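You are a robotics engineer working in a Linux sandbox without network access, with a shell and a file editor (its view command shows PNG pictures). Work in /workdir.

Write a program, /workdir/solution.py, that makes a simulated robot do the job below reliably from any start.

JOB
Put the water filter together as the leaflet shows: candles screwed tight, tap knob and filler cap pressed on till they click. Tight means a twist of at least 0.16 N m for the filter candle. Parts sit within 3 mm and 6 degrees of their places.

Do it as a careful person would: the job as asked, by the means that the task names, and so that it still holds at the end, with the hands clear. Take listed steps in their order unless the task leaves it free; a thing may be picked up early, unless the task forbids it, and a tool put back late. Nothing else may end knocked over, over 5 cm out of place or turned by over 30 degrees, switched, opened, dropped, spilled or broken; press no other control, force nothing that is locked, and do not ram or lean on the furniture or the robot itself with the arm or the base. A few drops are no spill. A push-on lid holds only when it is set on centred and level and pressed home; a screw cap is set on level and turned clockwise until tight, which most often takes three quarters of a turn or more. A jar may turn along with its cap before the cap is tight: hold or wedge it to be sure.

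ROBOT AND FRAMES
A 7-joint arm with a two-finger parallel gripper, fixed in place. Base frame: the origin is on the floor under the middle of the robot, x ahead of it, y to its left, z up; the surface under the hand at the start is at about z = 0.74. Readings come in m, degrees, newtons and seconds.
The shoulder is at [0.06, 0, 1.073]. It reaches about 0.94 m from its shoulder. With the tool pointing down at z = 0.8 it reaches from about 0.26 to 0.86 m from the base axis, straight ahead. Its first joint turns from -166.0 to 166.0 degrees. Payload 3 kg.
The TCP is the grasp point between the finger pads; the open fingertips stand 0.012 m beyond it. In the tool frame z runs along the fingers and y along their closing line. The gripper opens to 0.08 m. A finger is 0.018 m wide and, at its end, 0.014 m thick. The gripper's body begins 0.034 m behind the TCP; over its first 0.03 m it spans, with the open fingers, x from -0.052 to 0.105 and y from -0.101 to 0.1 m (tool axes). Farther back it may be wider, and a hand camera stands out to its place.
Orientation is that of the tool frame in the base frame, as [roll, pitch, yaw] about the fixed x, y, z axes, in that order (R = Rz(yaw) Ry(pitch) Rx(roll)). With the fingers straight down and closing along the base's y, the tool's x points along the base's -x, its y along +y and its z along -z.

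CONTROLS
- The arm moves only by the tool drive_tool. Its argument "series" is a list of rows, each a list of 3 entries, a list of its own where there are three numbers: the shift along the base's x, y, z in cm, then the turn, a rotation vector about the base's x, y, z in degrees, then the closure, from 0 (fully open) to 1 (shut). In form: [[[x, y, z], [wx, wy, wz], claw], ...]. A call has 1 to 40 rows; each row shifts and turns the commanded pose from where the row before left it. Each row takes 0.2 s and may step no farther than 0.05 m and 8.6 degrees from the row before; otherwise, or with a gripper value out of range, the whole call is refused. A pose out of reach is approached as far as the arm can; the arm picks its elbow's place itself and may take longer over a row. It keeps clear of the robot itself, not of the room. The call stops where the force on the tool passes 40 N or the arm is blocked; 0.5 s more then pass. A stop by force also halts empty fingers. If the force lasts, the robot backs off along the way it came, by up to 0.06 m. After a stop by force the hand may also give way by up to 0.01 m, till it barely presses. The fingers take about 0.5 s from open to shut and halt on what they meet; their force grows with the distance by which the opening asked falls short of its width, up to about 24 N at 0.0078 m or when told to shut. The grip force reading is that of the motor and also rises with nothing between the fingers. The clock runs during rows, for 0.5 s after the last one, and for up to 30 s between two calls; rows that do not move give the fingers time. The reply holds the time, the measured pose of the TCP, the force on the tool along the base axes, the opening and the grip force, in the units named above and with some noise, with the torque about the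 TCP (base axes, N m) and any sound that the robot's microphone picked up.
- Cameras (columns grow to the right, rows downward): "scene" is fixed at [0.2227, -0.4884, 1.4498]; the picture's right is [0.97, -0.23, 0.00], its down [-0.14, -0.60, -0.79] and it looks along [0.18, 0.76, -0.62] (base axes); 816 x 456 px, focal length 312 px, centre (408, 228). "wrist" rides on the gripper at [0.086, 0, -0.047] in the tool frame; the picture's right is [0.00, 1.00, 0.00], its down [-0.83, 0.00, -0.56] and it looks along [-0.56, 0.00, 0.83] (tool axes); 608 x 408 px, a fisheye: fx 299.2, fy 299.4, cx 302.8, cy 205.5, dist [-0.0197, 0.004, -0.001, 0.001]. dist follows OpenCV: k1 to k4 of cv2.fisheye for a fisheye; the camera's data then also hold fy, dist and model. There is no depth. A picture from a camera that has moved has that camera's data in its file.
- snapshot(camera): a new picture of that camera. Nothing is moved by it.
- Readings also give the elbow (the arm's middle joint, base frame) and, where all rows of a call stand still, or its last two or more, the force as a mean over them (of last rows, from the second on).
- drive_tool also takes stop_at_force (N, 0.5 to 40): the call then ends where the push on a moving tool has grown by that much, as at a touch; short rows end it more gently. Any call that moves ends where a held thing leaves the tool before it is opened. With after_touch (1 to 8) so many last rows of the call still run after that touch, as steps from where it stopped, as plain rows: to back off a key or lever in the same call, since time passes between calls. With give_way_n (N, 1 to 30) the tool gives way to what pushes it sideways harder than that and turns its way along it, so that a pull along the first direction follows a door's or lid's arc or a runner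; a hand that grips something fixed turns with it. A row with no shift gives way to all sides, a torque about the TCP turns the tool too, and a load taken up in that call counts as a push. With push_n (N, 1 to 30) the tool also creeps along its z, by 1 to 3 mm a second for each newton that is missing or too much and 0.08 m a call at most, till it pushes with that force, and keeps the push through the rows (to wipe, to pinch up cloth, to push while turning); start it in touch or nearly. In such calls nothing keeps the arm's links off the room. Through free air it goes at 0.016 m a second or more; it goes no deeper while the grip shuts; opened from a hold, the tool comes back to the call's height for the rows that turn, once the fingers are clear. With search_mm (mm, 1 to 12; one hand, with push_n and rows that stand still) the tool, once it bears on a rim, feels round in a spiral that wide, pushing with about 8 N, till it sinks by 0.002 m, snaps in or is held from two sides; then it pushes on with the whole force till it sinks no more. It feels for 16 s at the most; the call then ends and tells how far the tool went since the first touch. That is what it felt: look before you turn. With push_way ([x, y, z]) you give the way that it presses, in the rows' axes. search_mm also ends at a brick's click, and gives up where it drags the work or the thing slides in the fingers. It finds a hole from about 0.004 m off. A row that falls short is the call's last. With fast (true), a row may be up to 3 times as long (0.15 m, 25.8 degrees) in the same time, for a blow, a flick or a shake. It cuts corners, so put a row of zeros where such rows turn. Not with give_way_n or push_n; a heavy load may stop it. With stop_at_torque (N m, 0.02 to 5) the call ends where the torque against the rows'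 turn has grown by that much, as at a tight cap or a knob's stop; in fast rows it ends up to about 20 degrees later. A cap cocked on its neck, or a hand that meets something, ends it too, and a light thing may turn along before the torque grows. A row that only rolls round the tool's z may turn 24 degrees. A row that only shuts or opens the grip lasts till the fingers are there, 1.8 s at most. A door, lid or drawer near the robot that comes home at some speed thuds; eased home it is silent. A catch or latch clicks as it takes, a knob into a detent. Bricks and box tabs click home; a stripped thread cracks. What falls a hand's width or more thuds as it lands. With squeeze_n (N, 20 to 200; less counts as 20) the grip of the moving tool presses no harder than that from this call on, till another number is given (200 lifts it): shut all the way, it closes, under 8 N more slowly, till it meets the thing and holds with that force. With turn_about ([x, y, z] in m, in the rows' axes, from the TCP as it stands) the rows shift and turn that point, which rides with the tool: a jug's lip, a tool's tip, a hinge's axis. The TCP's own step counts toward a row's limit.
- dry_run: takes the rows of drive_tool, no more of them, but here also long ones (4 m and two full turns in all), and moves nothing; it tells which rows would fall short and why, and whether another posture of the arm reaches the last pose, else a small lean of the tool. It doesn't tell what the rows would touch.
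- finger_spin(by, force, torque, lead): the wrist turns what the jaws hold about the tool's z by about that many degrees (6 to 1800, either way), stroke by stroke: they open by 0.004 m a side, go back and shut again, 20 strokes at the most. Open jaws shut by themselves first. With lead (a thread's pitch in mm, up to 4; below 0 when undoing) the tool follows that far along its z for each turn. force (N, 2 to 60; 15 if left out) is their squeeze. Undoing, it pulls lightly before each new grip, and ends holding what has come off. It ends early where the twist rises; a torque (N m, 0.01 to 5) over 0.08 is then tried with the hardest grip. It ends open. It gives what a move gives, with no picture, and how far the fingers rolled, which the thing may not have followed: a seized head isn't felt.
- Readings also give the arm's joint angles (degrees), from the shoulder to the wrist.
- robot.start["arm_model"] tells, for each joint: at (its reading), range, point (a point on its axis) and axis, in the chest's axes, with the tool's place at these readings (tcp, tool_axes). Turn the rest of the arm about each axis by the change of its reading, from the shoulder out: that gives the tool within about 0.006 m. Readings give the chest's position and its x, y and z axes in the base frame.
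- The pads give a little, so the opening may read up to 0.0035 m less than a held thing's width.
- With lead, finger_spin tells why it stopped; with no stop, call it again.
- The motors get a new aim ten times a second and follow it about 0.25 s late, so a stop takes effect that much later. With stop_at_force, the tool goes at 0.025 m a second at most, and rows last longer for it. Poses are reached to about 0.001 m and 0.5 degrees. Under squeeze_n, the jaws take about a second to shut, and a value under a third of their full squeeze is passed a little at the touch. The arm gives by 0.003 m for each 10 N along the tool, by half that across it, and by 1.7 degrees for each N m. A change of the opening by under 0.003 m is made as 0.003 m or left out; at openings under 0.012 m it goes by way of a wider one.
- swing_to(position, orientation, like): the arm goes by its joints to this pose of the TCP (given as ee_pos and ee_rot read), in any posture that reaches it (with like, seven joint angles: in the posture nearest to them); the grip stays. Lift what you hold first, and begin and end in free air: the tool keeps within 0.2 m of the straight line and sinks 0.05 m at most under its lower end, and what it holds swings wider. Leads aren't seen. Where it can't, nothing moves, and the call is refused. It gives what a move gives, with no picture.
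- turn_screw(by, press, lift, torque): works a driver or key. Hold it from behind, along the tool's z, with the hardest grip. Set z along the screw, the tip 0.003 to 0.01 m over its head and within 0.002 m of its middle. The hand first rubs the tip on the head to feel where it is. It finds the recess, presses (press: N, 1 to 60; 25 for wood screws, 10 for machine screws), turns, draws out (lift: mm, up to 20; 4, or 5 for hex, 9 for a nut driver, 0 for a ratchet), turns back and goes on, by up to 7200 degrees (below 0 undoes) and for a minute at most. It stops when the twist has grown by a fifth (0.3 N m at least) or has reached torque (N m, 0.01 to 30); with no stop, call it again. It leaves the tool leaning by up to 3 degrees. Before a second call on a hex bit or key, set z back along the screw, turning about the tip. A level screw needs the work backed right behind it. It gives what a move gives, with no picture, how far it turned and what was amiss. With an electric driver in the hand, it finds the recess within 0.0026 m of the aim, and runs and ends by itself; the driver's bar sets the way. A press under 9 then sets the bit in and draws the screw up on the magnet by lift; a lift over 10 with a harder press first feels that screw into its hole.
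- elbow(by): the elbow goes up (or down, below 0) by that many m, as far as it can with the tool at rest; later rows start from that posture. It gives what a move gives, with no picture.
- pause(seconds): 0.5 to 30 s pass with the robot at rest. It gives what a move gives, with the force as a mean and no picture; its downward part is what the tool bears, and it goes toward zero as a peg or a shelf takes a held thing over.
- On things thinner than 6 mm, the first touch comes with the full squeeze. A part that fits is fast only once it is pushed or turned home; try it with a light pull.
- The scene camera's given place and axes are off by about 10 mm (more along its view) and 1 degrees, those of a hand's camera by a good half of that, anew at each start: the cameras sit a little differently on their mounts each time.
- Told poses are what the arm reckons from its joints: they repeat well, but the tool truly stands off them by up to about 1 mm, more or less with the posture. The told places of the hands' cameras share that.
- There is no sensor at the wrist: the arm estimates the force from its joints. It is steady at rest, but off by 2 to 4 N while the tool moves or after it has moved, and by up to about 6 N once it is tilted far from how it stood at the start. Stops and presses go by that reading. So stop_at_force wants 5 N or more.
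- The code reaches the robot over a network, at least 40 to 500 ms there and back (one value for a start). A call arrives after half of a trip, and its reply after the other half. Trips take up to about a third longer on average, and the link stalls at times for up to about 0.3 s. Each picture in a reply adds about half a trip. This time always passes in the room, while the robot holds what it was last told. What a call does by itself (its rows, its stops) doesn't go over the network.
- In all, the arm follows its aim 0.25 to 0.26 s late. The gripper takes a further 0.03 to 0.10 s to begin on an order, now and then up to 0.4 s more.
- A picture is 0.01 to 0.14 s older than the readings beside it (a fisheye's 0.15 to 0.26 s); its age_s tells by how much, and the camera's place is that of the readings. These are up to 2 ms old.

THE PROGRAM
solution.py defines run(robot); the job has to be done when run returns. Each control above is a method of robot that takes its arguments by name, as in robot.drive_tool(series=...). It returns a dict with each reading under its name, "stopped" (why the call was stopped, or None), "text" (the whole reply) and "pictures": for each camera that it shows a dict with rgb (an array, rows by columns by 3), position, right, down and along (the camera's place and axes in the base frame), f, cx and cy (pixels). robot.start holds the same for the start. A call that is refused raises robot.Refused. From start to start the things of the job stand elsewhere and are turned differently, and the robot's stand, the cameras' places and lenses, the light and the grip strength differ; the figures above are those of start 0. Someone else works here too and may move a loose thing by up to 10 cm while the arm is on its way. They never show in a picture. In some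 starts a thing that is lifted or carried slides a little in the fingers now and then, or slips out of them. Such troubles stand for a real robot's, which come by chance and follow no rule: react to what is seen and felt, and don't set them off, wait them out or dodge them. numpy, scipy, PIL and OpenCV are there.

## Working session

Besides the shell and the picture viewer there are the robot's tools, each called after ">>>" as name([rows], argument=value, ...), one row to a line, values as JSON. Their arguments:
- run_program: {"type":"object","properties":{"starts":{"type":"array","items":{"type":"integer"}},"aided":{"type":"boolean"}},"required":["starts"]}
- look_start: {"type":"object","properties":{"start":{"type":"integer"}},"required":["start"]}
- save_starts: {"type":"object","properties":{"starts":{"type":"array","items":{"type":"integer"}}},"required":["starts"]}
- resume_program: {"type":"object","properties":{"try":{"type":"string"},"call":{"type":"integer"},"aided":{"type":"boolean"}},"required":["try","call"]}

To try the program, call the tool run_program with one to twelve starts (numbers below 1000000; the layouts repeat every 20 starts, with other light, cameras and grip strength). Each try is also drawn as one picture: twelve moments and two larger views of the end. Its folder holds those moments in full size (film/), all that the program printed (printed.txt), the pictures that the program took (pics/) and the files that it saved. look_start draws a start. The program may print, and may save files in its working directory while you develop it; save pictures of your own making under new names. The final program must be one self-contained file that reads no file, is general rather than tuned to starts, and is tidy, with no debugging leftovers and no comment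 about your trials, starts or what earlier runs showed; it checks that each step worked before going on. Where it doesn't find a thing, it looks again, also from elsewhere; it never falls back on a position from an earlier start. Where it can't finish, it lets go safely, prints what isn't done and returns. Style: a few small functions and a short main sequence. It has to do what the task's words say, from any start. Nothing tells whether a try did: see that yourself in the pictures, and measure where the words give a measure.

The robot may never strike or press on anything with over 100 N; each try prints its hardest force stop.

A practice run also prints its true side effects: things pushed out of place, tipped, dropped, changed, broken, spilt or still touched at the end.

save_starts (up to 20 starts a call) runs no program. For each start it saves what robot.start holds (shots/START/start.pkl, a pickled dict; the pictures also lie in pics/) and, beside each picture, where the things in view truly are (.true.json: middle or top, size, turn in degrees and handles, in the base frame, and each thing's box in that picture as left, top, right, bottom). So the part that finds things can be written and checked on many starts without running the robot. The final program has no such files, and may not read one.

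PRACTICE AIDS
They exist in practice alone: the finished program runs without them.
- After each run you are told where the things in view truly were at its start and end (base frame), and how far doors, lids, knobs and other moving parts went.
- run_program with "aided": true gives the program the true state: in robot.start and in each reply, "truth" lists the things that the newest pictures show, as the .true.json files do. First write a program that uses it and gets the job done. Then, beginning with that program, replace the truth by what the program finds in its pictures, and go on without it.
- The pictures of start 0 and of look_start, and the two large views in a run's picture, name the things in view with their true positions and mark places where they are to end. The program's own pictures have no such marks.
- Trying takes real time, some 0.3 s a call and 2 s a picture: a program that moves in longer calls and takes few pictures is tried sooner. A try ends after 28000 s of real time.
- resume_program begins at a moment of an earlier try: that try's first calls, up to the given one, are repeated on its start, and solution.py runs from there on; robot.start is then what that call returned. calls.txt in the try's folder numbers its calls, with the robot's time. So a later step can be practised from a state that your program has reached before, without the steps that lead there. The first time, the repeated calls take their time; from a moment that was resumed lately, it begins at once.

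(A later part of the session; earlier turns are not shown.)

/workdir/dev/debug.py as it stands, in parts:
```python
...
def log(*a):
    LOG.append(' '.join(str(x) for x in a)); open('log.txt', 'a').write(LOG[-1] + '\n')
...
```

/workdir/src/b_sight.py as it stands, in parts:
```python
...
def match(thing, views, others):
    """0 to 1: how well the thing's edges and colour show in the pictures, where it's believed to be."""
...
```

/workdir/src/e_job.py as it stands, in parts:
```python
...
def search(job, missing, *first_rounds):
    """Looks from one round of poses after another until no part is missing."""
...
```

```bash
cd /workdir; cat src/a_shapes.py; cat dev/debug.py
```

```text
"""Assembles the water filter in the leaflet's order, guided by the wrist camera and by touch."""
import contextlib
import itertools
import re

import cv2
import numpy as np
from numpy.linalg import inv, norm
from scipy.linalg import block_diag
from scipy.spatial.distance import cdist
from scipy.spatial.transform import Rotation

MM = 0.001
X, Y, Z = np.eye(3)


class Trouble(Exception):
    """A step that can't be finished."""


# ---------------------------------------------------------------- frames

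def pose(place=(0, 0, 0), turn=(0, 0, 0)):
    """A 4x4 frame from a place and a rotation vector in degrees."""
    frame = np.eye(4)
    frame[:3, :3] = Rotation.from_rotvec(np.array(turn, float), degrees=True).as_matrix()
    frame[:3, 3] = place
    return frame


def shift(x=0, y=0, z=0):
    """A shift given in mm."""
    return pose(np.array([x, y, z]) * MM)


def spin(axis, degrees):
    return pose(turn=axis * degrees)


def nudged(frame, move=(0, 0, 0), turn=(0, 0, 0)):
    """The frame shifted, and turned about its own origin, along the base's axes."""
    result = pose(turn=turn) @ frame
    result[:3, 3] = frame[:3, 3] + move
    return result


def carry(frame, points):
    """Points of a frame, or of each of many frames, in the base's axes."""
    return points @ frame[..., :3, :3].swapaxes(-1, -2) + (frame[:3, 3] if frame.ndim == 2 else frame[:, None, :3, 3])


def unit(vectors):
    return vectors / (norm(vectors, axis=-1, keepdims=True) + 1e-12)


def turn_between(a, b):
    return Rotation.from_matrix(b[:3, :3] @ a[:3, :3].T).as_rotvec(degrees=True)


def bearing(vector):
    return np.degrees(np.arctan2(vector[1], vector[0]))


def tilt(frame):
    return np.degrees(np.arccos(np.clip(frame[2, 2], -1, 1)))


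def ramp(value, low, high):
    return np.clip((value - low) / (high - low), 0, 1)


# ---------------------------------------------------------------- shapes of the parts

def beyond(points, core):
    """Signed distance of points from a box of half sizes `core`."""
    d = np.abs(points) - core
    return norm(np.maximum(d, 0), axis=-1) + np.minimum(d.max(-1), 0)


class Shell:
    """A profile of (r, z) corners in mm, swept round a rectangle of half sizes `core`."""
    CELL = 0.25 * MM

    def __init__(self, profile, core=(0, 0), frame=np.eye(4), clear=False):
        self.profile, self.core = np.array(profile) * MM, np.array(core) * MM
        self.frame, self.clear = frame, clear
        self.origin = self.profile.min(0) - MM
        cells = np.int32((self.profile - self.origin) / self.CELL)
        self.section = cv2.fillPoly(np.zeros(cells.max(0)[::-1] + 5, np.uint8), [cells], 1)
        wide = self.core + self.profile[:, 0].max()
        self.box = np.array([[*-wide, self.profile[:, 1].min()], [*wide, self.profile[:, 1].max()]])
        self.edges = self.sample_edges()

    def outline(self, r):
        """Points round the outline at offset r, and their outward directions."""
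        points, outs = [], []
        arc = max(round(r * np.pi / 2 / (3 * MM)), 0 if self.core.any() else 5)
        for k, sign in enumerate(([1, 1], [-1, 1], [-1, -1], [1, -1])):
            corner = (self.core + min(r, 0)) * sign
            angles = (k + (np.arange(arc) + 0.5) / max(arc, 1)) * np.pi / 2
            count = round(2 * abs(corner[k % 2]) / (3 * MM))
            along = np.outer((np.arange(count) + 0.5) / max(count, 1), -2 * corner * np.eye(2)[k % 2])
            out = np.r_[np.c_[np.cos(angles), np.sin(angles)], np.tile(sign * np.eye(2)[1 - k % 2], (count, 1))]
            points.append(corner + np.r_[np.zeros((arc, 2)), along] + max(r, 0) * out)
            outs.append(out)
        return np.vstack(points), np.vstack(outs)

    def sample_edges(self):
        """For each sample of a crease or possible contour: point, tangent and both face normals."""
        def lifted(out, rz):
            return np.c_[out * rz[0], np.full(len(out), rz[1])]
        ends = np.roll(self.profile, -1, 0)
        steps = unit(ends - self.profile)
        normals = np.c_[steps[:, 1], -steps[:, 0]]
        rows = []
        for k, (start, end) in enumerate(zip(self.profile, ends)):
            if start[0] > 0.2 * MM - self.core.min():
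                points, out = self.outline(start[0])
                rows.append([lifted(points, (1, start[1])), lifted(out[:, ::-1] * [-1, 1], (1, 0)),
                             lifted(out, normals[k - 1]), lifted(out, normals[k])])
            count = round(abs(end[1] - start[1]) / (3 * MM))
            if normals[k, 0] > 0.5 and min(start[0], end[0]) >= 0:
                angles = np.radians(np.arange(5, 360, 10))
                out, left, right = (np.c_[np.cos(angles + d), np.sin(angles + d)] for d in np.radians([0, -5, 5]))
                for share in (np.arange(count) + 0.5) / max(count, 1):
                    rows.append([lifted(out, start + share * (end - start)) + lifted(self.core * np.sign(out), (1, 0)),
                                 lifted(out, steps[k]), lifted(left, normals[k]), lifted(right, normals[k])])
        edges = np.concatenate([np.stack(row, 1) for row in rows]) @ self.frame[:3, :3].T
        edges[:, 0] += self.frame[:3, 3]
        return edges

    def skin(self):
        """Points all over the surface."""
        rounds = [np.linspace(start, end, int(norm(end - start) / (8 * MM)) + 1, endpoint=False)
                  for start, end in zip(self.profile, np.roll(self.profile, -1, 0))]
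        outlines = [(self.outline(r)[0], z) for r, z in np.vstack(rounds)]
        return carry(self.frame, np.vstack([np.c_[points, np.full(len(points), z)] for points, z in outlines]))

    def hides(self, points, eye):
        """Which of the points (in the part's frame) this shell hides from the eye."""
        points, eye = carry(inv(self.frame), points), carry(inv(self.frame), eye)
        rays, enter, leave = crossing(self.box, points, eye)
        hidden = leave > enter
        if hidden.any():
            enter, leave = enter[hidden, None], leave[hidden, None]
            depth = enter + (leave - enter) * np.linspace(0, 1, int((leave - enter).max() / (1.5 * MM)) + 3)
            path = points[hidden, None] + rays[hidden, None] * depth[..., None]
            cells = (np.stack([beyond(path[..., :2], self.core), path[..., 2]], -1) - self.origin) / self.CELL
            cells = np.clip(cells.astype(int), 0, np.array(self.section.shape[::-1]) - 1)
            hidden[hidden] = self.section[cells[..., 1], cells[..., 0]].any(1)
        return hidden


def crossing(box, points, eye):
    """The rays from the points to just before the eye, and where along them they enter and leave the box."""
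    rays, lengths = unit(eye - points) + 1e-9, norm(eye - points, axis=1) - 12 * MM
    depths = (box[:, None] - points) / rays
    return rays, np.maximum(depths.min(0).max(1), 0.5 * MM), np.minimum(depths.max(0).min(1), lengths)


class Kind:
    """A sort of part: its shells, and the face (z, inner r, outer r, colour) by which it's first noticed."""

    def __init__(self, name, face, shells, period=0):
        self.name, self.shells, self.period = name, shells, period
        self.face, self.colour = np.array(face[:3]) * MM, face[3]
        self.edges = np.concatenate([shell.edges for shell in shells])
        self.cloud = np.vstack([shell.skin() for shell in shells])
        self.box = np.array([self.cloud.min(0), self.cloud.max(0)])


def ring(inner, outer, low, high):
    return [(inner, low), (outer, low), (outer, high), (inner, high)]


TANK = (90, 40)
STUDS = (-60, 0, 60)
STAND = Kind("stand", (91, -6, 3, "white"), [
    Shell([(-55, 4), (2.8, 4), (2.8, 90.7), (-6.1, 90.7), (-6.1, 83.5), (-55, 83.5)], (105, 55)),
    Shell([(-36, 4), (2.9, 4), (2.9, 12.8), (-6.3, 12.8), (-6.3, 7), (-36, 7)], (47, 35.3), shift(y=-97.2))], 360)
DISH = Kind("drip dish", (14, -10, 6.4, "blue"), [
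    Shell([(-21.4, 0), (4, 0), (6.4, 3), (6.4, 14), (4, 14), (4, 4), (2, 2), (-21.4, 2)], (33.4, 21.4))], 180)
GRID = Kind("drip grid", (19, -10, 4.6, "grey"), [
    Shell([(-19.5, 0), (4.6, 0), (4.6, 19), (1.6, 19), (1.6, 18.9), (-19.5, 18.9)], (31.5, 19.5))], 180)
BARS = Kind("drip grid's bars", (19, -10, 4.6, "grey"), [
    Shell(ring(1.6, 4.6, 0, 19), (31.5, 19.5)),
    *(Shell(ring(-1.8, 0, 16, 19), (1.8, 21), shift(8.7 * bar)) for bar in range(-3, 4))], 180)
LOWER = Kind("lower tank", (100, 5, 8, "white"), [
    Shell(ring(4.8, 8.2, 92, 100), TANK),
    Shell([(-40, 0), (7.2, 0), (8, 92), (5, 92), (4.2, 3), (-40, 3)], TANK, clear=True),
    Shell(ring(24.9, 27, 3, 13)),
    Shell([(0, 5), (6.3, 5), (11, 16), (11, 38), (3.9, 38), (3.9, 46), (3.2, 47.5), (0, 47.5)], frame=shift(y=-97)),
    Shell([(0, 0), (12.8, 0), (12.8, 4.3), (8, 4.3), (8, 40), (0, 40)], frame=shift(0, -48, 25) @ spin(X, 90))], 360)
UPPER = Kind("upper tank", (76, 5, 8, "blue"), [
    Shell(ring(5.1, 8.1, 16.2, 76), TANK),
    Shell([(-40, 0), (4.2, 0), (4.2, 12), (10.7, 12), (10.7, 16.2), (1.4, 16.2), (1.4, 3), (-40, 3)], TANK),
    *(Shell([(0, 3), (6, 3), (6, 21.5), (4.8, 23.5), (0, 23.5)], frame=shift(x)) for x in STUDS)], 180)
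COVER = Kind("cover", (32, -12, 0, "white"), [
    Shell([(-43.8, 11), (0, 11), (0, 32), (-43.8, 32)], (93.8, 43.8)),
    Shell([(0, 0), (4, 0), (4, 8), (10.3, 8), (10.3, 11), (0, 11)], TANK),
    Shell(ring(24.4, 28, 32, 44.2))], 180)
CARTRIDGE = Kind("mineral cartridge", (52, 10, 22, "white"), [
    Shell([(0, 0), (20.5, 0), (22, 2), (22, 52), (18, 56), (7, 56), (8, 74), (6, 77), (0, 77)])])
CANDLE = Kind("filter candle", (74, 0, 12, "blue"), [
    Shell([(0, 12), (6.5, 12), (6.5, 0), (19.6, 0), (19.6, 14), (19, 14), (19, 54), (16, 58), (12.3, 58), (12.3, 74), (0, 74)])])
WASHER = Kind("sealing washer", (8, 6.6, 15.6, "red"), [Shell(ring(6.6, 15.6, 0, 8))])
KNOB = Kind("tap knob", (18, 0, 12, "blue"), [Shell([(0, 9), (4, 9), (4, 0), (12.6, 0), (12.6, 16.3), (11, 18), (0, 18)])])
SIEVE = Kind("filler sieve", (31, 24, 28, "green"), [
    Shell([(0, 0), (20.4, 0), (23.7, 20.2), (28, 20.2), (28, 31.1), (24, 31.1), (24, 23.2), (20.4, 23.2), (18.2, 3.5), (0, 3.5)])])
CAP = Kind("filler cap", (10, 15, 28, "blue"), [
    Shell([(0, 0), (22, 0), (23.7, 8), (28, 8), (28, 10.2), (9, 13.2), (11, 27.1), (9, 29.2), (0, 29.2)])])
PARTS = [UPPER, LOWER, COVER, DISH, SIEVE, CAP, GRID, CARTRIDGE, *[CANDLE] * 3, *[WASHER] * 3, KNOB]
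LIES = {CARTRIDGE: [90], CANDLE: [90], WASHER: [30, 50, 70, 90], KNOB: [90, 100, 180],
        SIEVE: [70, 85, 100, 180], CAP: [45, 60, 135, 180], DISH: [90, 180], GRID: [90, 180]}  # tilts at which a part may lie


def rested(kind, frame, place):
    """The frame shifted so that the part rests at the place's height, with its middle over it."""
    return nudged(frame, place - np.r_[carry(frame, kind.box.mean(0))[:2], carry(frame, kind.cloud)[:, 2].min()])


def hand_boxes(opening):
    """The hand as boxes (lowest and highest corner) in the tool frame: four for the fingers, then the body."""
    w = opening / MM / 2
    boxes = [[(-10.5, w, -10), (10.5, w + 15.5, 12)], [(-10.5, -w - 15.5, -10), (10.5, -w, 12)],
             [(-10.5, w + 3, -40), (10.5, w + 26.5, -10)], [(-10.5, -w - 26.5, -40), (10.5, -w - 3, -10)],
             [(-21, -101, -50), (21, 101, -34)], [(-31, -104, -130), (31, 104, -48)],
             [(-52, -19, -90), (-31, 19, -47)], [(74, -15, -90), (108, 15, -48)],
             [(31, -8, -110), (80, 8, -68)], [(-50, -50, -280), (50, 50, -105)]]
    return np.array(boxes) * MM


class Thing:
    """One part and where it's believed to be."""

    def __init__(self, kind, frame):
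        self.kind, self.frame, self.aside = kind, frame, False

    @property
    def place(self):
        return self.frame[:3, 3]

    @property
    def middle(self):
        return carry(self.frame, self.kind.box.mean(0))

    @property
    def fallen(self):
        return self.kind in LIES and tilt(self.frame) > 20

    def cloud(self):
        return carry(self.frame, self.kind.cloud)


# ======== development only
import pickle, os, time, re
CFG = {}
exec(open('/workdir/dev/cfg.py').read(), CFG)
KINDS = {k.name: k for k in [STAND, *PARTS]}
TN = {'filter stand': STAND, 'drip dish': DISH, 'drip grid': GRID, 'clear lower tank': LOWER, 'mineral cartridge': CARTRIDGE, 'blue upper tank': UPPER, 'red sealing washer': WASHER, 'filter cover': COVER, 'green filler sieve': SIEVE, 'blue tap knob': KNOB, 'filter candle': CANDLE, 'blue filler cap': CAP}
LOG = []; DEV = dict(n=0, truth=[], job=None, views=[])
def log(*a):
    LOG.append(' '.join(str(x) for x in a)); open('log.txt', 'a').write(LOG[-1] + '\n')
def note(tag, thing, m):
    if thing is None: return log('   .', tag)
    job = DEV['job']; S = job.site if job.site is not None else np.eye(4)
    L = inv(S) @ thing.frame; H = inv(job.arm.tool) @ thing.frame; e = ''
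    c = [t for t in DEV['truth'] if TN.get(t['name']) is thing.kind]
    if c:
        mid = carry(thing.frame, (thing.kind.cloud.min(0) + thing.kind.cloud.max(0)) / 2)
        t = min(c, key=lambda t: norm(t['centre'] - mid)); e = 'err %s tilt %s' % (((mid - t['centre']) / MM).round(1), t['tilt'])
    log('   .', tag, thing.kind.name.split()[-1], 'm%.2f' % m, 'S', (L[:3, 3] / MM).round(1), 'up', np.degrees(L[:2, 2]).round(1), 'yaw %.1f' % bearing(L[:3, 0]), 'H', (H[:3, 3] / MM).round(1), e)
def watch(job, r):
    if not r.get('truth') or not job.held: DEV['inhand'] = None; return
    tool = job.arm.tool; mid = carry(tool @ job.hold, job.held.kind.box.mean(0))
    c = [t for t in r['truth'] if TN.get(t['name']) is job.held.kind]
    if not c: return log('   . TRUE held thing not in truth')
    t = min(c, key=lambda t: norm(t['centre'] - mid)); now = carry(inv(tool), np.array(t['centre'])) / MM
    if DEV.get('inhand') is not None and norm(now - DEV['inhand']) > 2: log('   . TRUE SLIDE', t['name'], (now - DEV['inhand']).round(1), 'tilt', t['tilt'], 'at', np.round(t['centre'], 3))
    DEV['inhand'] = now
class Spy:
    def __init__(self, robot): self._r = robot; self.start = robot.start; self.Refused = robot.Refused
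    def __getattr__(self, name):
        def call(**k):
            job = DEV['job']
            if name == 'drive_tool' and job and job.held and DEV.get('k') in CFG.get('DROP', []) and DEV.get('k') not in DEV.setdefault('dropped', []) and len(k['series']) > (14 if DEV['k'] > 1 else 7) and len(k) == 1 and job.held.kind is STEPS[DEV['k']].kind:
                DEV['dropped'].append(DEV['k']); rng = np.random.default_rng(int(job.arm.reading['t'] * 1000)); n = int(rng.integers(3 if DEV['k'] > 1 else 2, 0.62 * len(k['series'])))
                wide = max(0, 1 - (job.arm.opening + 0.012) / STROKE); rows = k['series'][:n] + [[a, b, wide] for a, b, _ in k['series'][n:n + 4]]
                self._r.drive_tool(series=rows); DEV['n'] += 2
                r = dict(self._r.drive_tool(series=[[[0, 0, 0], [0, 0, 0], k['series'][0][2]]] * 4)); r['stopped'] = 'the held thing left the tool'; log('#%d' % DEV['n'], 'TEST DROP', job.held.kind.name, r['ee_pos']); return r
            r = getattr(self._r, name)(**k); DEV['n'] += 1
            if r.get('truth'): DEV['truth'] = r['truth']
            if name == 'snapshot':
                job = DEV['job']; p = r['pictures'][k['camera']]; DEV['v'] = DEV.get('v', 0) + 1
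                pickle.dump(dict(pic=p, opening=job.arm.opening, ee_pos=job.arm.reading['ee_pos'], truth=r.get('truth'), state=dump(job)), open('v%03d.pkl' % DEV['n'], 'wb'))
                log('#%d' % DEV['n'], 'snapshot'); watch(job, r); return r
            o = {a: b for a, b in k.items() if a not in ('series', 'position', 'orientation', 'like')}
            extra = [l for l in r['text'].split('\n') if not re.match(r'(t|ee_pos|ee_rot|ft_force|wrist_torque|opening|finger_force|joint angles|elbow|chest|joints allow|truth)', l) and l.strip()]
            miss = ''
            if name == 'drive_tool' and 'ee_pos' in r:
                miss = 'rows %d' % len(k['series'])
            log('#%d' % DEV['n'], name, o, miss, *(['t%.0f' % r['t'], 'p', r['ee_pos'], 'F', r['ft_force'], 'T', r['wrist_torque'], 'o%.1f' % (r['opening'] * 1000), 'q', np.round(r['joint angles']).astype(int)] if 'ee_pos' in r else []), re.sub(r'mean force: [^]]*]|; the commanded pose now[^|]*|[^|]*stops so far[^|]*', '', '|'.join(extra)).replace('the force on the tool changed by as much as was asked', 'FORCE')[:600])
            return r
        return call
def dump(job):
    d = {k: v for k, v in vars(job).items() if k not in ('robot', 'arm', 'camera', 'bench', 'held')}
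    s = dict(d=d, gains=job.camera.gains, told=job.camera.told, mount=job.camera.mount, aim=job.arm.aim, closure=job.arm.closure, n=DEV['n'], S=DEV.get('S'))
    if job.bench:
        B = job.bench; pk = lambda L: [(t.kind.name, {k: v for k, v in vars(t).items() if k != 'kind'}) for t in L]
        s.update(built=pk(B.built), loose=pk(B.loose), B={k: v for k, v in vars(B).items() if k not in ('built', 'loose')}, held=B.loose.index(job.held) if job.held in B.loose else None)
    return s
def unpack(L):
    out = []
    for n, d in L:
        t = Thing(KINDS[n], None); vars(t).update(d if isinstance(d, dict) else dict(frame=d)); out.append(t)
    return out
def restore(robot, s):
    job = Job.__new__(Job); job.robot = robot; job.arm = Arm.__new__(Arm); job.arm.robot = robot; job.arm.reading = robot.start; job.arm.aim = s['aim']; job.arm.closure = s['closure']; job.arm.clicked = False
    job.camera = Camera.__new__(Camera); job.camera.told = s['told']; job.camera.gains = s.get('gains', np.array([1.04, 0.99, 0.98])); job.camera.mount = s['mount']; vars(job).update(s['d'])
    job.bench = Bench(unpack(s['built']), unpack(s['loose'])); vars(job.bench).update(s.get('B', {})); job.held = None if s['held'] is None else job.bench.loose[s['held']]
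    DEV['n'] = s['n']; DEV['S'] = s['S']
    return job
def checkpoint(job, k):
    job.arm.follow([job.arm.aim]); pickle.dump(dump(job), open('state%d.pkl' % k, 'wb')); log('=== checkpoint', k, 'call', DEV['n'], 'cpu %.0f' % time.process_time())
def run(robot):
    import traceback
    np.set_printoptions(suppress=True, linewidth=200); robot = Spy(robot)
    try:
        if CFG.get('RESUME'):
            R = CFG['RESUME']; first = R[1]
            job = DEV['job'] = restore(robot, pickle.load(open('/workdir/runs/%s/state%d.pkl' % R, 'rb')) if len(R) == 2 else pickle.load(open('/workdir/runs/%s/v%03d.pkl' % (R[0], R[2]), 'rb'))['state'])
            if job.held and not job.arm.holds: job.held.frame = job.taken_from; job.held = None
        else:
            job = DEV['job'] = Job(robot); survey(job); first = 0
            d = inv(job.camera.told) @ job.camera.mount; log('mount', (d[:3, 3] / MM).round(2), turn_between(np.eye(4), d).round(2), 'z %.4f' % job.bench.built[0].place[2])
        if CFG.get('TEST'):
            return exec(open(CFG['TEST']).read(), globals() | dict(job=job, robot=robot, arm=job.arm))
        steps = list(STEPS[first:]); exec(CFG.get('PRE', ''), globals() | dict(job=job, steps=steps))
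        for k in range(len(STEPS) - len(steps), CFG.get('LAST', len(STEPS))):
            checkpoint(job, k); DEV['k'] = k; step = job.bench.next_step(steps); steps.remove(step)
            try: assemble(job, step)
            except Trouble as e:
                if k not in CFG.get('DROP', []) or k == 13: raise
                log('FAILED step', k, e); print('SKIPPED', k, e); job.arm.rise(0.05)
        checkpoint(job, k + 1); print('DONE')
    except Exception as e:
        log('FAILED', traceback.format_exc()); print('FAILED', repr(e))
    withdraw(job)
```

```bash
cd /workdir; cat lg.sh; cat sm.sh; grep -n "hold nothing" runs/046_start1024/log.txt | head -2 | cut -c1-200; grep -B8 -A2 -m1 "hold nothing" runs/046_start1024/log.txt | cut -c1-420
```

```text
#!/bin/bash
# lg.sh run width from to
f=$(ls -d /workdir/runs/$1* | head -1)
awk -v a=${3:-0} -v b=${4:-9999} '/^#[0-9]+/{n=substr($1,2)+0} n>=a&&n<=b' $f/log.txt | sed "s,|[^|]*stops so far[^|]*,," | grep -v "snapshot$\|\. others" | sed "s/ T \[[^]]*\]//; s/drive_tool//; s/'stop_at_force'/saf/; s/ q \[[^]]*\]//; s/ rows [0-9]*//; s/  */ /g; s/\[ /[/g; s/ \]/]/g; s/stopped in row//; s/out of reach, approached as far as the arm can/OOR/" | cut -c1-${2:-250}
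#!/bin/bash
# sm.sh run... : the unusual events of tries
for r in "$@"; do for f in /workdir/runs/$r*; do echo "-- $(basename $f) $(grep -c '\. in \[' $f/log.txt) ins"
awk '/^#[0-9]+/{n=$1} /=== checkpoint/{k=$3} /MISHAP|TRUE|TEST DROP|found.*tilt (.|..|...)X|out of reach.*stretched|\. gone|\. load 1|passed|left the tool|blocked|FAILED|heard: (th|cr)/{print "k" k, n, $0}' $f/log.txt | sed "s/ T \[[^]]*\]//; s/drive_tool//; s/'stop_at_force'/saf/; s/ q \[[^]]*\]//; s/ rows [0-9]*//; s/  */ /g; s/\[ /[/g; s/ \]/]/g; s/ up \[[^]]*\]//; s/ yaw [-0-9.]*//" | cut -c1-${W:-130} | head -${N:-12}
done; done
432:#279 finger_spin {'by': 1440, 'force': 24, 'torque': 0.26, 'lead': 1.6}  t718 p [0.5587, 0.5275, 1.0174] F [-1.5, -4.9, -2.6] T [0.57, -0.4, -0.14] o0.0 q [ 31  37  21  75 -13  70 -41] |fingers ro
433:#280 finger_spin {'by': 1440, 'force': 24, 'torque': 0.26, 'lead': 1.6}  t720 p [0.5587, 0.5275, 1.0174] F [-1.6, -4.8, -2.6] T [0.57, -0.4, -0.14] o0.0 q [ 31  37  21  75 -13  70 -41] |fingers ro
#273 drive_tool {'stop_at_force': 5} rows 8 t708 p [0.5581, 0.5294, 1.002] F [-1.2, -2.2, 1.0] T [0.18, -0.19, -0.22] o23.2 q [ 31  37  21  77 -13  67 -41] stopped in row 5: FORCE
   . in [-0.   0.5  0.7] candle m0.00 S [ 59.2  -0.7 189.5] up [0.4 0. ] yaw 129.4 H [ 1.   0.4 72.7] err [1.  0.3 0.3] tilt 0
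#274 drive_tool {} rows 3 t709 p [0.5581, 0.5294, 1.002] F [-1.3, -2.1, 0.1] T [0.16, -0.22, -0.24] o29.3 q [ 31  37  21  77 -13  67 -41] 
#275 drive_tool {} rows 7 t711 p [0.5579, 0.5292, 1.052] F [0.7, -4.9, -2.4] T [0.51, -0.04, -0.28] o29.3 q [ 32  36  22  72 -12  74 -41] 
#276 snapshot
   . seated [-0.   0.   0.5] 0.4 candle m0.71 S [ 60.1  -1.  189.3] up [-0.4  0.1] yaw -0.7 H [  2.3  -0.  122.9] err [ 1.1 -0.2  0. ] tilt 0
#277 drive_tool {} rows 5 t713 p [0.5586, 0.5263, 1.0317] F [1.9, -2.9, -2.1] T [0.28, 0.11, -0.15] o40.3 q [ 31  36  21  74 -13  72 -41] 
#278 drive_tool {'stop_at_force': 6} rows 12 t715 p [0.5586, 0.5275, 1.0173] F [-1.5, -4.9, -2.7] T [0.58, -0.4, -0.13] o40.3 q [ 31  37  21  75 -13  70 -41] stopped in row 6: FORCE
#279 finger_spin {'by': 1440, 'force': 24, 'torque': 0.26, 'lead': 1.6}  t718 p [0.5587, 0.5275, 1.0174] F [-1.5, -4.9, -2.6] T [0.57, -0.4, -0.14] o0.0 q [ 31  37  21  75 -13  70 -41] |fingers rolled: 0.0|strokes: 0|stopped: the jaws are shut, and hold nothing
#280 finger_spin {'by': 1440, 'force': 24, 'torque': 0.26, 'lead': 1.6}  t720 p [0.5587, 0.5275, 1.0174] F [-1.6, -4.8, -2.6] T [0.57, -0.4, -0.14] o0.0 q [ 31  37  21  75 -13  70 -41] |fingers rolled: 0.0|strokes: 0|stopped: the jaws are shut, and hold nothing
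#281 finger_spin {'by': 1440, 'force': 24, 'torque': 0.26, 'lead': 1.6}  t722 p [0.5587, 0.5275, 1.0174] F [-1.6, -4.8, -2.6] T [0.55, -0.42, -0.14] o0.0 q [ 31  37  21  75 -13  70 -41] |fingers rolled: 0.0|strokes: 0|stopped: the jaws are shut, and hold nothing
```

```bash
cd /workdir; cat > /tmp/ph.py <<'E'
import re,glob,collections
import numpy as np
cnt=collections.Counter()
for f in sorted(glob.glob('/workdir/runs/04[0-6]_*/log.txt'))+sorted(glob.glob('/workdir/runs/03[0-9]_*/log.txt')):
    k=None; L=open(f).read().split('\n')
    for i,l in enumerate(L):
        m=re.match(r'=== checkpoint (\d+)',l)
        if m:k=int(m[1])
        m=re.search(r"drive_tool \{'stop_at_force': (\d+)\}",l)
        if m:
            F=int(m[1]); cnt[F,'FORCE' in l]+=1
            if F==6 and 'FORCE' in l: print(f.split('/')[-2],k,l[:5],re.search(r'p \[.*?\] F \[.*?\]',l)[0], l[-90:])
print(cnt)
E
python3 /tmp/ph.py | tail -40
```

```text
039_start75 0 #172  p [0.406, 0.4448, 0.7609] F [1.8, 0.2, 4.3] , 4.3] T [-0.31, 0.12, 0.18] o14.4 q [ 54  34  -2 129  -2   5   9] stopped in row 2: FORCE
039_start75 0 #197  p [0.4058, 0.4442, 0.7608] F [0.2, 0.4, 3.3] 3.3] T [-0.19, -0.02, 0.15] o14.4 q [ 50  34   0 129 -15   5  20] stopped in row 25: FORCE
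039_start75 0 #208  p [0.4062, 0.4426, 0.7603] F [2.0, 1.0, 1.8]  1.8] T [-0.23, 0.32, 0.15] o14.0 q [ 49  34   1 129 -17   5  21] stopped in row 25: FORCE
039_start75 0 #210  p [0.4055, 0.447, 0.7608] F [0.4, -2.1, 2.0] , 2.0] T [0.02, 0.02, 0.03] o14.0 q [ 49  34   1 128 -17   6  21] |stopped in row 3: FORCE
039_start75 0 #212  p [0.4059, 0.4484, 0.7611] F [-0.7, 0.0, 3.3]  3.3] T [-0.28, 0.04, -0.13] o14.0 q [ 49  34   1 128 -17   5  21] stopped in row 2: FORCE
039_start75 0 #225  p [0.4055, 0.45, 0.761] F [0.3, 1.1, 3.9]  3.9] T [-0.3, 0.18, -0.03] o14.8 q [ 58  34  -4 128   6   5   4] stopped in row 25: FORCE
039_start75 0 #227  p [0.4059, 0.4516, 0.7614] F [-1.0, 1.5, 0.1] 0.1] T [-0.28, -0.14, -0.13] o14.4 q [ 57  34  -4 128   6   5   3] stopped in row 2: FORCE
039_start75 0 #229  p [0.4057, 0.4515, 0.7613] F [0.0, 0.3, 2.6] 2.6] T [-0.17, -0.04, -0.08] o14.4 q [ 57  34  -3 128   6   5   2] stopped in row 2: FORCE
039_start78 0 #60 d p [0.3706, 0.4213, 0.7681] F [1.2, -0.1, 2.2] , 2.2] T [0.13, 0.08, 0.01] o13.9 q [ 57  30  -4 138  -7   1  16] stopped in row 24: FORCE
039_start78 0 #62 d p [0.3706, 0.422, 0.7681] F [1.6, 1.1, 2.1] 1, 2.1] T [0.02, 0.16, 0.04] o13.9 q [ 56  30  -3 137  -7   1  16] stopped in row 3: FORCE
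039_start78 0 #64 d p [0.37, 0.4215, 0.7682] F [1.8, -0.5, 4.4] , 4.4] T [0.02, 0.25, -0.04] o13.9 q [ 56  30  -3 137  -7   2  16] stopped in row 3: FORCE
039_start78 0 #101  p [0.3711, 0.4238, 0.7679] F [1.0, 0.2, 0.6] , 0.6] T [0.11, 0.02, 0.09] o14.6 q [ 57  30  -4 137  -2   2  12] stopped in row 24: FORCE
039_start78 0 #103  p [0.3707, 0.4229, 0.7678] F [-0.4, -0.2, 3.1] .2, 3.1] T [0.0, 0.07, 0.03] o14.6 q [ 59  30  -5 137  -2   2  13] stopped in row 3: FORCE
039_start78 0 #105  p [0.3707, 0.4231, 0.7678] F [1.2, 0.5, 1.2] 5, 1.2] T [-0.03, 0.1, 0.09] o14.6 q [ 59  30  -5 137  -2   2  13] stopped in row 3: FORCE
039_start78 0 #156  p [0.3716, 0.4247, 0.7679] F [0.4, -0.8, 1.4] 1.4] T [0.17, -0.07, -0.11] o13.9 q [ 53  30  -2 136 -19   2  26] stopped in row 24: FORCE
039_start78 0 #158  p [0.371, 0.4252, 0.7681] F [1.1, 0.2, 1.6] , 1.6] T [0.06, 0.01, -0.03] o13.9 q [ 53  30  -2 136 -19   2  26] stopped in row 3: FORCE
039_start78 0 #160  p [0.3712, 0.4247, 0.768] F [1.5, 0.9, 1.6] , 1.6] T [-0.07, 0.0, -0.13] o13.9 q [ 52  30  -1 136 -19   2  25] stopped in row 3: FORCE
039_start78 0 #187  p [0.37, 0.4256, 0.7679] F [0.8, -1.5, 2.5] 5, 2.5] T [0.23, 0.1, 0.01] o13.9 q [ 57  30  -4 137  -8   2  17] stopped in row 24: FORCE
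039_start78 0 #189  p [0.37, 0.4255, 0.7679] F [1.7, -0.5, 2.2] , 2.2] T [0.11, 0.05, -0.02] o13.9 q [ 56  30  -3 137  -8   2  17] stopped in row 3: FORCE
039_start78 0 #191  p [0.37, 0.4259, 0.7679] F [1.2, 0.0, 1.9]  1.9] T [0.08, -0.05, -0.01] o13.9 q [ 56  30  -3 137  -8   2  17] stopped in row 3: FORCE
039_start78 0 #216  p [0.3721, 0.4266, 0.768] F [0.9, -0.7, 3.0] , 3.0] T [0.12, 0.01, 0.04] o14.6 q [ 53  30  -2 136 -16   2  23] stopped in row 24: FORCE
039_start78 0 #218  p [0.3714, 0.4268, 0.7681] F [0.9, -1.2, 2.0] , 2.0] T [0.21, -0.01, 0.08] o14.6 q [ 53  30  -1 136 -16   2  23] stopped in row 3: FORCE
039_start78 0 #220  p [0.3712, 0.4264, 0.7681] F [0.9, -0.2, 3.3] 2, 3.3] T [0.08, 0.08, 0.09] o14.6 q [ 53  30  -1 136 -16   2  23] stopped in row 3: FORCE
039_start78 0 #257  p [0.3704, 0.43, 0.7679] F [1.4, 0.3, 2.1] , 2.1] T [0.07, 0.06, 0.13] o13.9 q [ 58  30  -4 136  -3   2  13] stopped in row 24: FORCE
039_start78 0 #259  p [0.3703, 0.4295, 0.7682] F [0.2, -0.1, 3.0] , 3.0] T [0.05, -0.02, 0.05] o13.9 q [ 58  30  -4 136  -3   2  13] stopped in row 3: FORCE
039_start78 0 #261  p [0.3704, 0.4297, 0.7682] F [1.7, 0.5, 2.3] .5, 2.3] T [0.1, 0.04, 0.04] o13.9 q [ 58  30  -4 136  -3   2  13] stopped in row 3: FORCE
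039_start78 0 #298  p [0.372, 0.4291, 0.7682] F [0.9, 1.7, 1.7] 1.7] T [-0.21, 0.02, -0.05] o13.9 q [ 61  30  -6 136   5   2   7] stopped in row 24: FORCE
039_start78 0 #300  p [0.3725, 0.4288, 0.7682] F [1.0, 0.0, 2.0] , 2.0] T [0.06, -0.02, 0.02] o13.9 q [ 60  30  -5 136   5   2   6] stopped in row 3: FORCE
039_start78 0 #302  p [0.3709, 0.4294, 0.768] F [0.3, -0.1, 1.8] , 1.8] T [0.07, -0.06, 0.02] o13.9 q [ 61  30  -5 136   5   2   7] stopped in row 3: FORCE
039_start78 0 #327  p [0.373, 0.4321, 0.7679] F [1.1, 0.1, 1.5]  1.5] T [0.06, 0.04, -0.06] o13.9 q [ 55  30  -2 135  -8   3  17] stopped in row 24: FORCE
039_start78 0 #329  p [0.3725, 0.431, 0.7679] F [0.9, 0.4, 1.5] .4, 1.5] T [0.05, 0.01, 0.0] o13.9 q [ 55  30  -2 136  -8   2  17] stopped in row 3: FORCE
039_start78 0 #331  p [0.3725, 0.4314, 0.768] F [1.9, -0.2, 1.8] .2, 1.8] T [0.12, 0.12, 0.0] o13.9 q [ 57  30  -3 136  -9   2  18] stopped in row 3: FORCE
039_start78 0 #356  p [0.3696, 0.4335, 0.7679] F [2.2, 0.0, 1.0] , 1.0] T [0.03, -0.01, 0.0] o14.6 q [ 54  30  -2 135 -17   3  25] stopped in row 24: FORCE
039_start78 0 #358  p [0.37, 0.432, 0.7681] F [0.8, -1.7, 5.7] 7, 5.7] T [0.06, 0.09, 0.03] o14.6 q [ 54  30  -2 135 -17   3  25] stopped in row 3: FORCE
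039_start78 0 #360  p [0.3701, 0.4323, 0.7681] F [1.3, 0.9, 1.3] , 1.3] T [0.03, 0.07, -0.06] o14.6 q [ 54  30  -1 135 -17   3  24] stopped in row 3: FORCE
039_start78 0 #385  p [0.3712, 0.4334, 0.7679] F [2.0, 0.2, 2.1]  2.1] T [-0.05, 0.09, 0.02] o13.9 q [ 54  30  -2 135 -16   3  24] stopped in row 24: FORCE
039_start78 0 #387  p [0.3706, 0.4323, 0.768] F [1.3, -1.4, 0.9] .4, 0.9] T [0.2, 0.17, 0.04] o13.9 q [ 54  30  -2 135 -16   3  24] stopped in row 3: FORCE
039_start78 0 #389  p [0.3705, 0.4324, 0.768] F [1.2, 0.0, 1.9] , 1.9] T [0.09, 0.14, -0.02] o13.9 q [ 54  30  -2 135 -16   3  24] stopped in row 3: FORCE
039_start81 0 #24 d p [0.3435, 0.415, 0.7586] F [-1.4, 1.9, 2.9] .9] T [-0.37, 0.01, -0.01] o14.9 q [ 63  30  -7 140  -6  -1  20] |stopped in row 26: FORCE
Counter({(6, False): 3383, (5, True): 605, (5, False): 247, (6, True): 104, (16, True): 89, (10, True): 5, (10, False): 4, (24, True): 2, (32, False): 2})
```

```bash
cd /workdir; python3 /tmp/ph.py | grep '^04' | cut -c1-75 | head -30
```

```text
040_start82 0 #24 d p [0.3498, 0.4757, 0.7576] F [-2.5, 3.3, 1.8] .8] T [-0
040_start88 1 #88 d p [0.3707, 0.4224, 0.7727] F [1.0, 1.1, 0.5] 0.5] T [-0
041_start82 1 #63 d p [0.4158, 0.3531, 0.772] F [-1.5, 1.4, 0.8] , 0.8] T [
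041_start87 1 #94 d p [0.4299, 0.4498, 0.7735] F [-0.4, -0.4, -0.6] T [-0.0
041_start87 1 #96 d p [0.4297, 0.4498, 0.7735] F [-1.0, -0.4, 0.0] T [-0.07
041_start87 1 #98 d p [0.4296, 0.4494, 0.7735] F [-1.1, -0.3, -0.1]  [-0.05
041_start87 1 #116  p [0.4306, 0.4499, 0.7735] F [-0.7, -0.4, 0.5] T [0.02,
041_start87 1 #119  p [0.4313, 0.4481, 0.7734] F [-1.9, 1.0, 0.6] [-0.03, -
041_start87 1 #121  p [0.4311, 0.4483, 0.7735] F [-1.3, 0.8, -0.3] T [0.02,
041_start87 1 #139  p [0.431, 0.4495, 0.7733] F [-0.6, -0.6, 0.1] T [0.14, 
041_start87 1 #141  p [0.4308, 0.4493, 0.7733] F [-1.2, -1.0, 0.9] 9] T [0.
041_start87 1 #143  p [0.4306, 0.4491, 0.7733] F [-0.8, -0.4, -0.1]  [0.06,
041_start87 1 #161  p [0.4261, 0.4518, 0.7738] F [-1.1, -0.1, 2.0] T [-0.11
041_start87 1 #163  p [0.4263, 0.4513, 0.7738] F [-0.9, -0.3, 0.1] T [0.12,
041_start87 1 #165  p [0.4276, 0.4514, 0.7736] F [-1.9, 0.1, 2.2]  [-0.19, 
041_start87 1 #183  p [0.4302, 0.4492, 0.7734] F [0.0, -0.9, 0.9] T [-0.02,
041_start89 1 #83 d p [0.6157, 0.0255, 0.7731] F [-0.2, 1.0, 0.1] .1] T [-0
041_start89 1 #85 d p [0.6156, 0.0255, 0.773] F [0.3, -0.1, 0.4]  0.4] T [-
041_start89 1 #87 d p [0.6156, 0.0255, 0.773] F [-2.8, -0.1, 3.7] 1, 3.7] T
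041_start89 1 #105  p [0.6171, 0.0191, 0.7732] F [-0.6, -0.8, -0.9]  [0.16,
041_start89 1 #107  p [0.6168, 0.0189, 0.7731] F [0.4, 0.0, -1.1] [-0.05, -
041_start89 1 #109  p [0.6168, 0.0191, 0.7731] F [-0.8, 1.2, -1.0]  T [0.02
041_start89 1 #127  p [0.6166, 0.0253, 0.7731] F [0.7, 0.4, 1.4] .4] T [-0.
041_start89 1 #129  p [0.6163, 0.0243, 0.7731] F [-1.6, -0.5, -0.3] -0.3] T
041_start89 1 #131  p [0.6164, 0.0242, 0.7732] F [-0.5, 0.7, -0.2] 0.2] T [
041_start89 1 #149  p [0.6166, 0.0212, 0.7732] F [-1.0, 0.4, 1.9] , 1.9] T 
044_start1000 1 #48 d p [0.4212, 0.3713, 0.7722] F [0.0, 1.7, 1.0] 1.0] T [
045_start1014 12 #298  p [0.7735, 0.375, 0.787] F [-1.8, 0.7, -0.6] 0.6] T 
045_start1019 0 #24 d p [0.2892, 0.4531, 0.7575] F [0.5, -0.4, -0.4] .4] T 
045_start1019 2 #67 d p [0.7423, 0.5346, 0.7863] F [0.2, -0.7, -1.9] -1.9] 
```

```bash
cd /workdir; ./lg.sh 046_start1026 230 112 140; cat dev/vv.py | head -40
```

```text
 . load 0 0.3 px 0.00 cartridge m0.68 S [-1.3 0.5 99.8] up [0.1 -0.1] yaw -10.0 H [0.6 0.9 73.5] err [0.1 -0.5 0.3] tilt 1
#113 {saf: 5} t232 p [0.5153, 0.5739, 0.902] F [0.6, 0.2, -1.2] o14.9  6: FORCE
 . in [0.2 0.6 0.7] cartridge m0.00 S [-1.4 0.6 88.4] up [0.1 0.2] yaw -9.9 H [0.5 0.6 73.6] err [0.2 -0.2 -0.1] tilt 0
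#114 {} t234 p [0.5153, 0.5739, 0.902] F [0.5, 0.2, -1.4] o20.8 
#115 {} t236 p [0.5154, 0.573, 0.9517] F [-0.7, -0.3, -1.3] o20.8 
 . seated [0.6 -0.6 0.9] 0.8 cartridge m0.65 S [-0.4 -0.2 88.6] up [-0.5 0.6] yaw 0.1 H [1.1 1. 123.1] err [0.2 -1. 1.1] tilt 0
#117 {} t236 p [0.5153, 0.573, 0.9515] F [-0.7, -0.3, -1.2] o20.8 
=== checkpoint 5 call 117 cpu 28
#118 {} t241 p [0.3794, 0.7852, 0.8772] F [-0.7, 0.8, -0.6] o31.0 
 . confirm rival 0.85 tank m0.85 S [-251.1 98.8 0.] up [0. -0.] yaw 3.0 H [-1.7 -0.1 144.4] err [0.1 -0.2 -0.] tilt 0
#120 {saf: 6} t246 p [0.3781, 0.7857, 0.8017] F [-0.3, 1.7, 0.2] o31.0 
#121 {saf: 6} t249 p [0.3769, 0.7853, 0.8022] F [-0.7, 2.3, 0.2] o31.0 
 . confirm rival 0.48 tank m0.81 S [-251.1 98.8 0.] up [0. -0.] yaw 3.2 H [-0.2 -24.9 73.6] err [0. -0.2 -0.] tilt 0
 . joint tank m0.83 S [-251.1 98.8 0.] up [0. -0.] yaw 3.1 H [-0.2 -24.9 73.6] err [0.1 -0.2 -0.] tilt 0
#123 {} t252 p [0.377, 0.7848, 0.8015] F [-0.4, 0.6, -0.3] o2.8 
#124 {} t253 p [0.3774, 0.7852, 0.8326] F [0.7, 0.5, -3.1] o2.8 
 . load 1 2.5 px 0.36 tank m0.69 S [-251.1 115.7 47.3] up [0.9 -17.5] yaw 2.6 H [0.2 -46.3 62.5] err [-0.8 0.2 0.4] tilt 18
#126 {} t255 p [0.3761, 0.7835, 0.9855] F [1.1, 0.7, 0.1] o0.0 heard: thud| 6: the held thing left the tool; the commanded pose is now the measured one
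 . TRUE SLIDE blue upper tank [-1.1 146.7 149.1] tilt 92 at [0.348 0.753 0.789]
 . MISHAP tank m0.00 S [-250.9 113.8 200.4] up [0.9 -17.7] yaw 2.7 H [0.2 -46.3 62.5] err [63. 68.5 187.5] tilt 92
#128 {} t258 p [0.3743, 0.7799, 1.0346] F [-0.9, 1.9, -0.5] o0.0 
#129 {} t265 p [0.3606, 0.7352, 0.9289] F [0.9, 1.5, -0.5] o79.7 
#131 {} t270 p [0.3828, 0.7258, 0.9293] F [-1.1, 1.3, -0.8] o79.7 
#133 {} t274 p [0.3879, 0.7234, 0.929] F [0.5, 0.9, -1.2] o79.7 
#134 swing_to {} t276 p [0.3856, 0.7163, 0.9906] F [0.0, -1.1, -2.4] o79.7 
#135 {} t277 p [0.3891, 0.7231, 0.9292] F [-0.4, 1.3, -1.1] o79.7 
 . found upper tank tank m0.19 S [-248.7 11.5 0.] up [-0. 0.] yaw 8.4 H [-36.8 -38.3 189.1] err [0. 3.4 -11.] tilt 92
#137 {} t308 p [0.3751, 0.6567, 1.0092] F [-0.1, 0.8, -0.9] o79.7 
#139 {} t313 p [0.4166, 0.5864, 0.9895] F [-1.5, -0.3, -1.7] o79.7 
#140 swing_to {} t314 p [0.4166, 0.5862, 1.0502] F [0.1, 0.4, -3.6] o79.7 
# vv.py run n1 n2 ... : shows the dev snapshots, with the believed edges if suffixed by 'e'; 'z' zooms on the fingers
from lib import *
KINDS={k.name:k for k in [STAND,*PARTS]}
def load(run,n):
    D=pickle.load(open(glob.glob('/workdir/runs/%s*/v%03d.pkl'%(run,n))[0],'rb')); s=D['state']
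    cam=Camera.__new__(Camera); cam.told=s['told']; cam.gains=s.get('gains',np.array([1.04,0.99,0.98])); cam.mount=s['mount']; v=View(cam,D['pic'],dict(opening=D['opening'],ee_pos=D.get('ee_pos',(camera_frame(D['pic'])@inv(cam.told))[:3,3])))
    th=[Thing(KINDS[n],d['frame'] if isinstance(d,dict) else d) for n,d in s.get('built',[])+s.get('loose',[])]
    D['held']=None
    if s.get('held') is not None: D['held']=th[len(s['built'])+s['held']]; D['held'].frame=v.tool@s['d']['hold']
    return v,th,D
if __name__=='__main__':
    ims=[]
    for a in sys.argv[2:]:
        v,th,D=load(sys.argv[1],int(a.rstrip('ez'))); k=2.0 if 'z' in a else 1.15
        im=draw(v,th if 'e' in a else [],k=k)
        if 'z' in a: im=im[:469,150:849]
        ims.append(im)
    mosaic(ims,2,'/workdir/pics/m.png')
```

```bash
cd /workdir; cat > /tmp/sl.py <<'E'
import re,glob,collections
out=collections.defaultdict(list)
for f in sorted(glob.glob('/workdir/runs/*/log.txt')):
    L=open(f).read().split('\n')
    for i,l in enumerate(L):
        if 'left the tool' in l or 'TEST DROP' in l:
            for m in L[i+1:i+8]:
                g=re.search(r'MISHAP (\w+) .* S \[(.*?)\] up \[(.*?)\].*tilt (\d+)',m)
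                if g:
                    z=re.search(r'p \[(.*?)\]',l); 
                    out[g[1]].append((f.split('/')[-2],'T' if 'TEST' in l else '',int(g[4]),'S',[round(float(x)) for x in g[2].split()],'up',[round(float(x)) for x in g[3].split()])); break
for k,v in out.items():
    print(k,len(v),[x[2] for x in v])
for k in 'tank','cover':
    for x in out[k]: print(k,*x)
E
python3 /tmp/sl.py
```

```text
washer 43 [0, 0, 0, 0, 0, 0, 0, 0, 0, 0, 0, 0, 0, 0, 0, 0, 0, 0, 0, 0, 0, 0, 0, 0, 0, 0, 0, 0, 0, 0, 0, 0, 0, 0, 53, 0, 0, 0, 0, 0, 0, 0, 0]
dish 19 [0, 0, 18, 180, 0, 0, 0, 0, 0, 0, 0, 17, 10, 0, 16, 0, 0, 0, 0]
cartridge 10 [0, 0, 0, 0, 0, 0, 0, 90, 90, 0]
cap 6 [0, 0, 0, 0, 0, 0]
candle 19 [0, 91, 91, 0, 91, 0, 0, 3, 0, 9, 0, 0, 0, 91, 91, 91, 91, 0, 1]
sieve 6 [180, 0, 0, 180, 0, 0]
grid 22 [0, 0, 180, 0, 0, 0, 90, 28, 180, 180, 180, 0, 28, 0, 28, 180, 17, 0, 17, 0, 0, 180]
tank 6 [0, 0, 0, 110, 0, 92]
cover 4 [0, 0, 0, 0]
knob 7 [0, 145, 0, 90, 90, 90, 90]
tank 026_start48  0 S [-300, -113, 29] up [0, 0]
tank 030_start69  0 S [-240, 83, 31] up [0, 0]
tank 039_start59  0 S [-302, 93, 154] up [7, -16]
tank 039_start59  110 S [-246, 8, 210] up [0, 0]
tank 045_start1013  0 S [-226, 122, 156] up [-1, -18]
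tank 046_start1026  92 S [-251, 114, 200] up [1, -18]
cover 026_start51  0 S [268, 32, 320] up [0, 0]
cover 045_start1014  0 S [318, 34, 180] up [0, 0]
cover 045_start1014  0 S [0, -2, 275] up [0, 0]
cover 046_start1021  0 S [287, 88, 304] up [0, 0]
```

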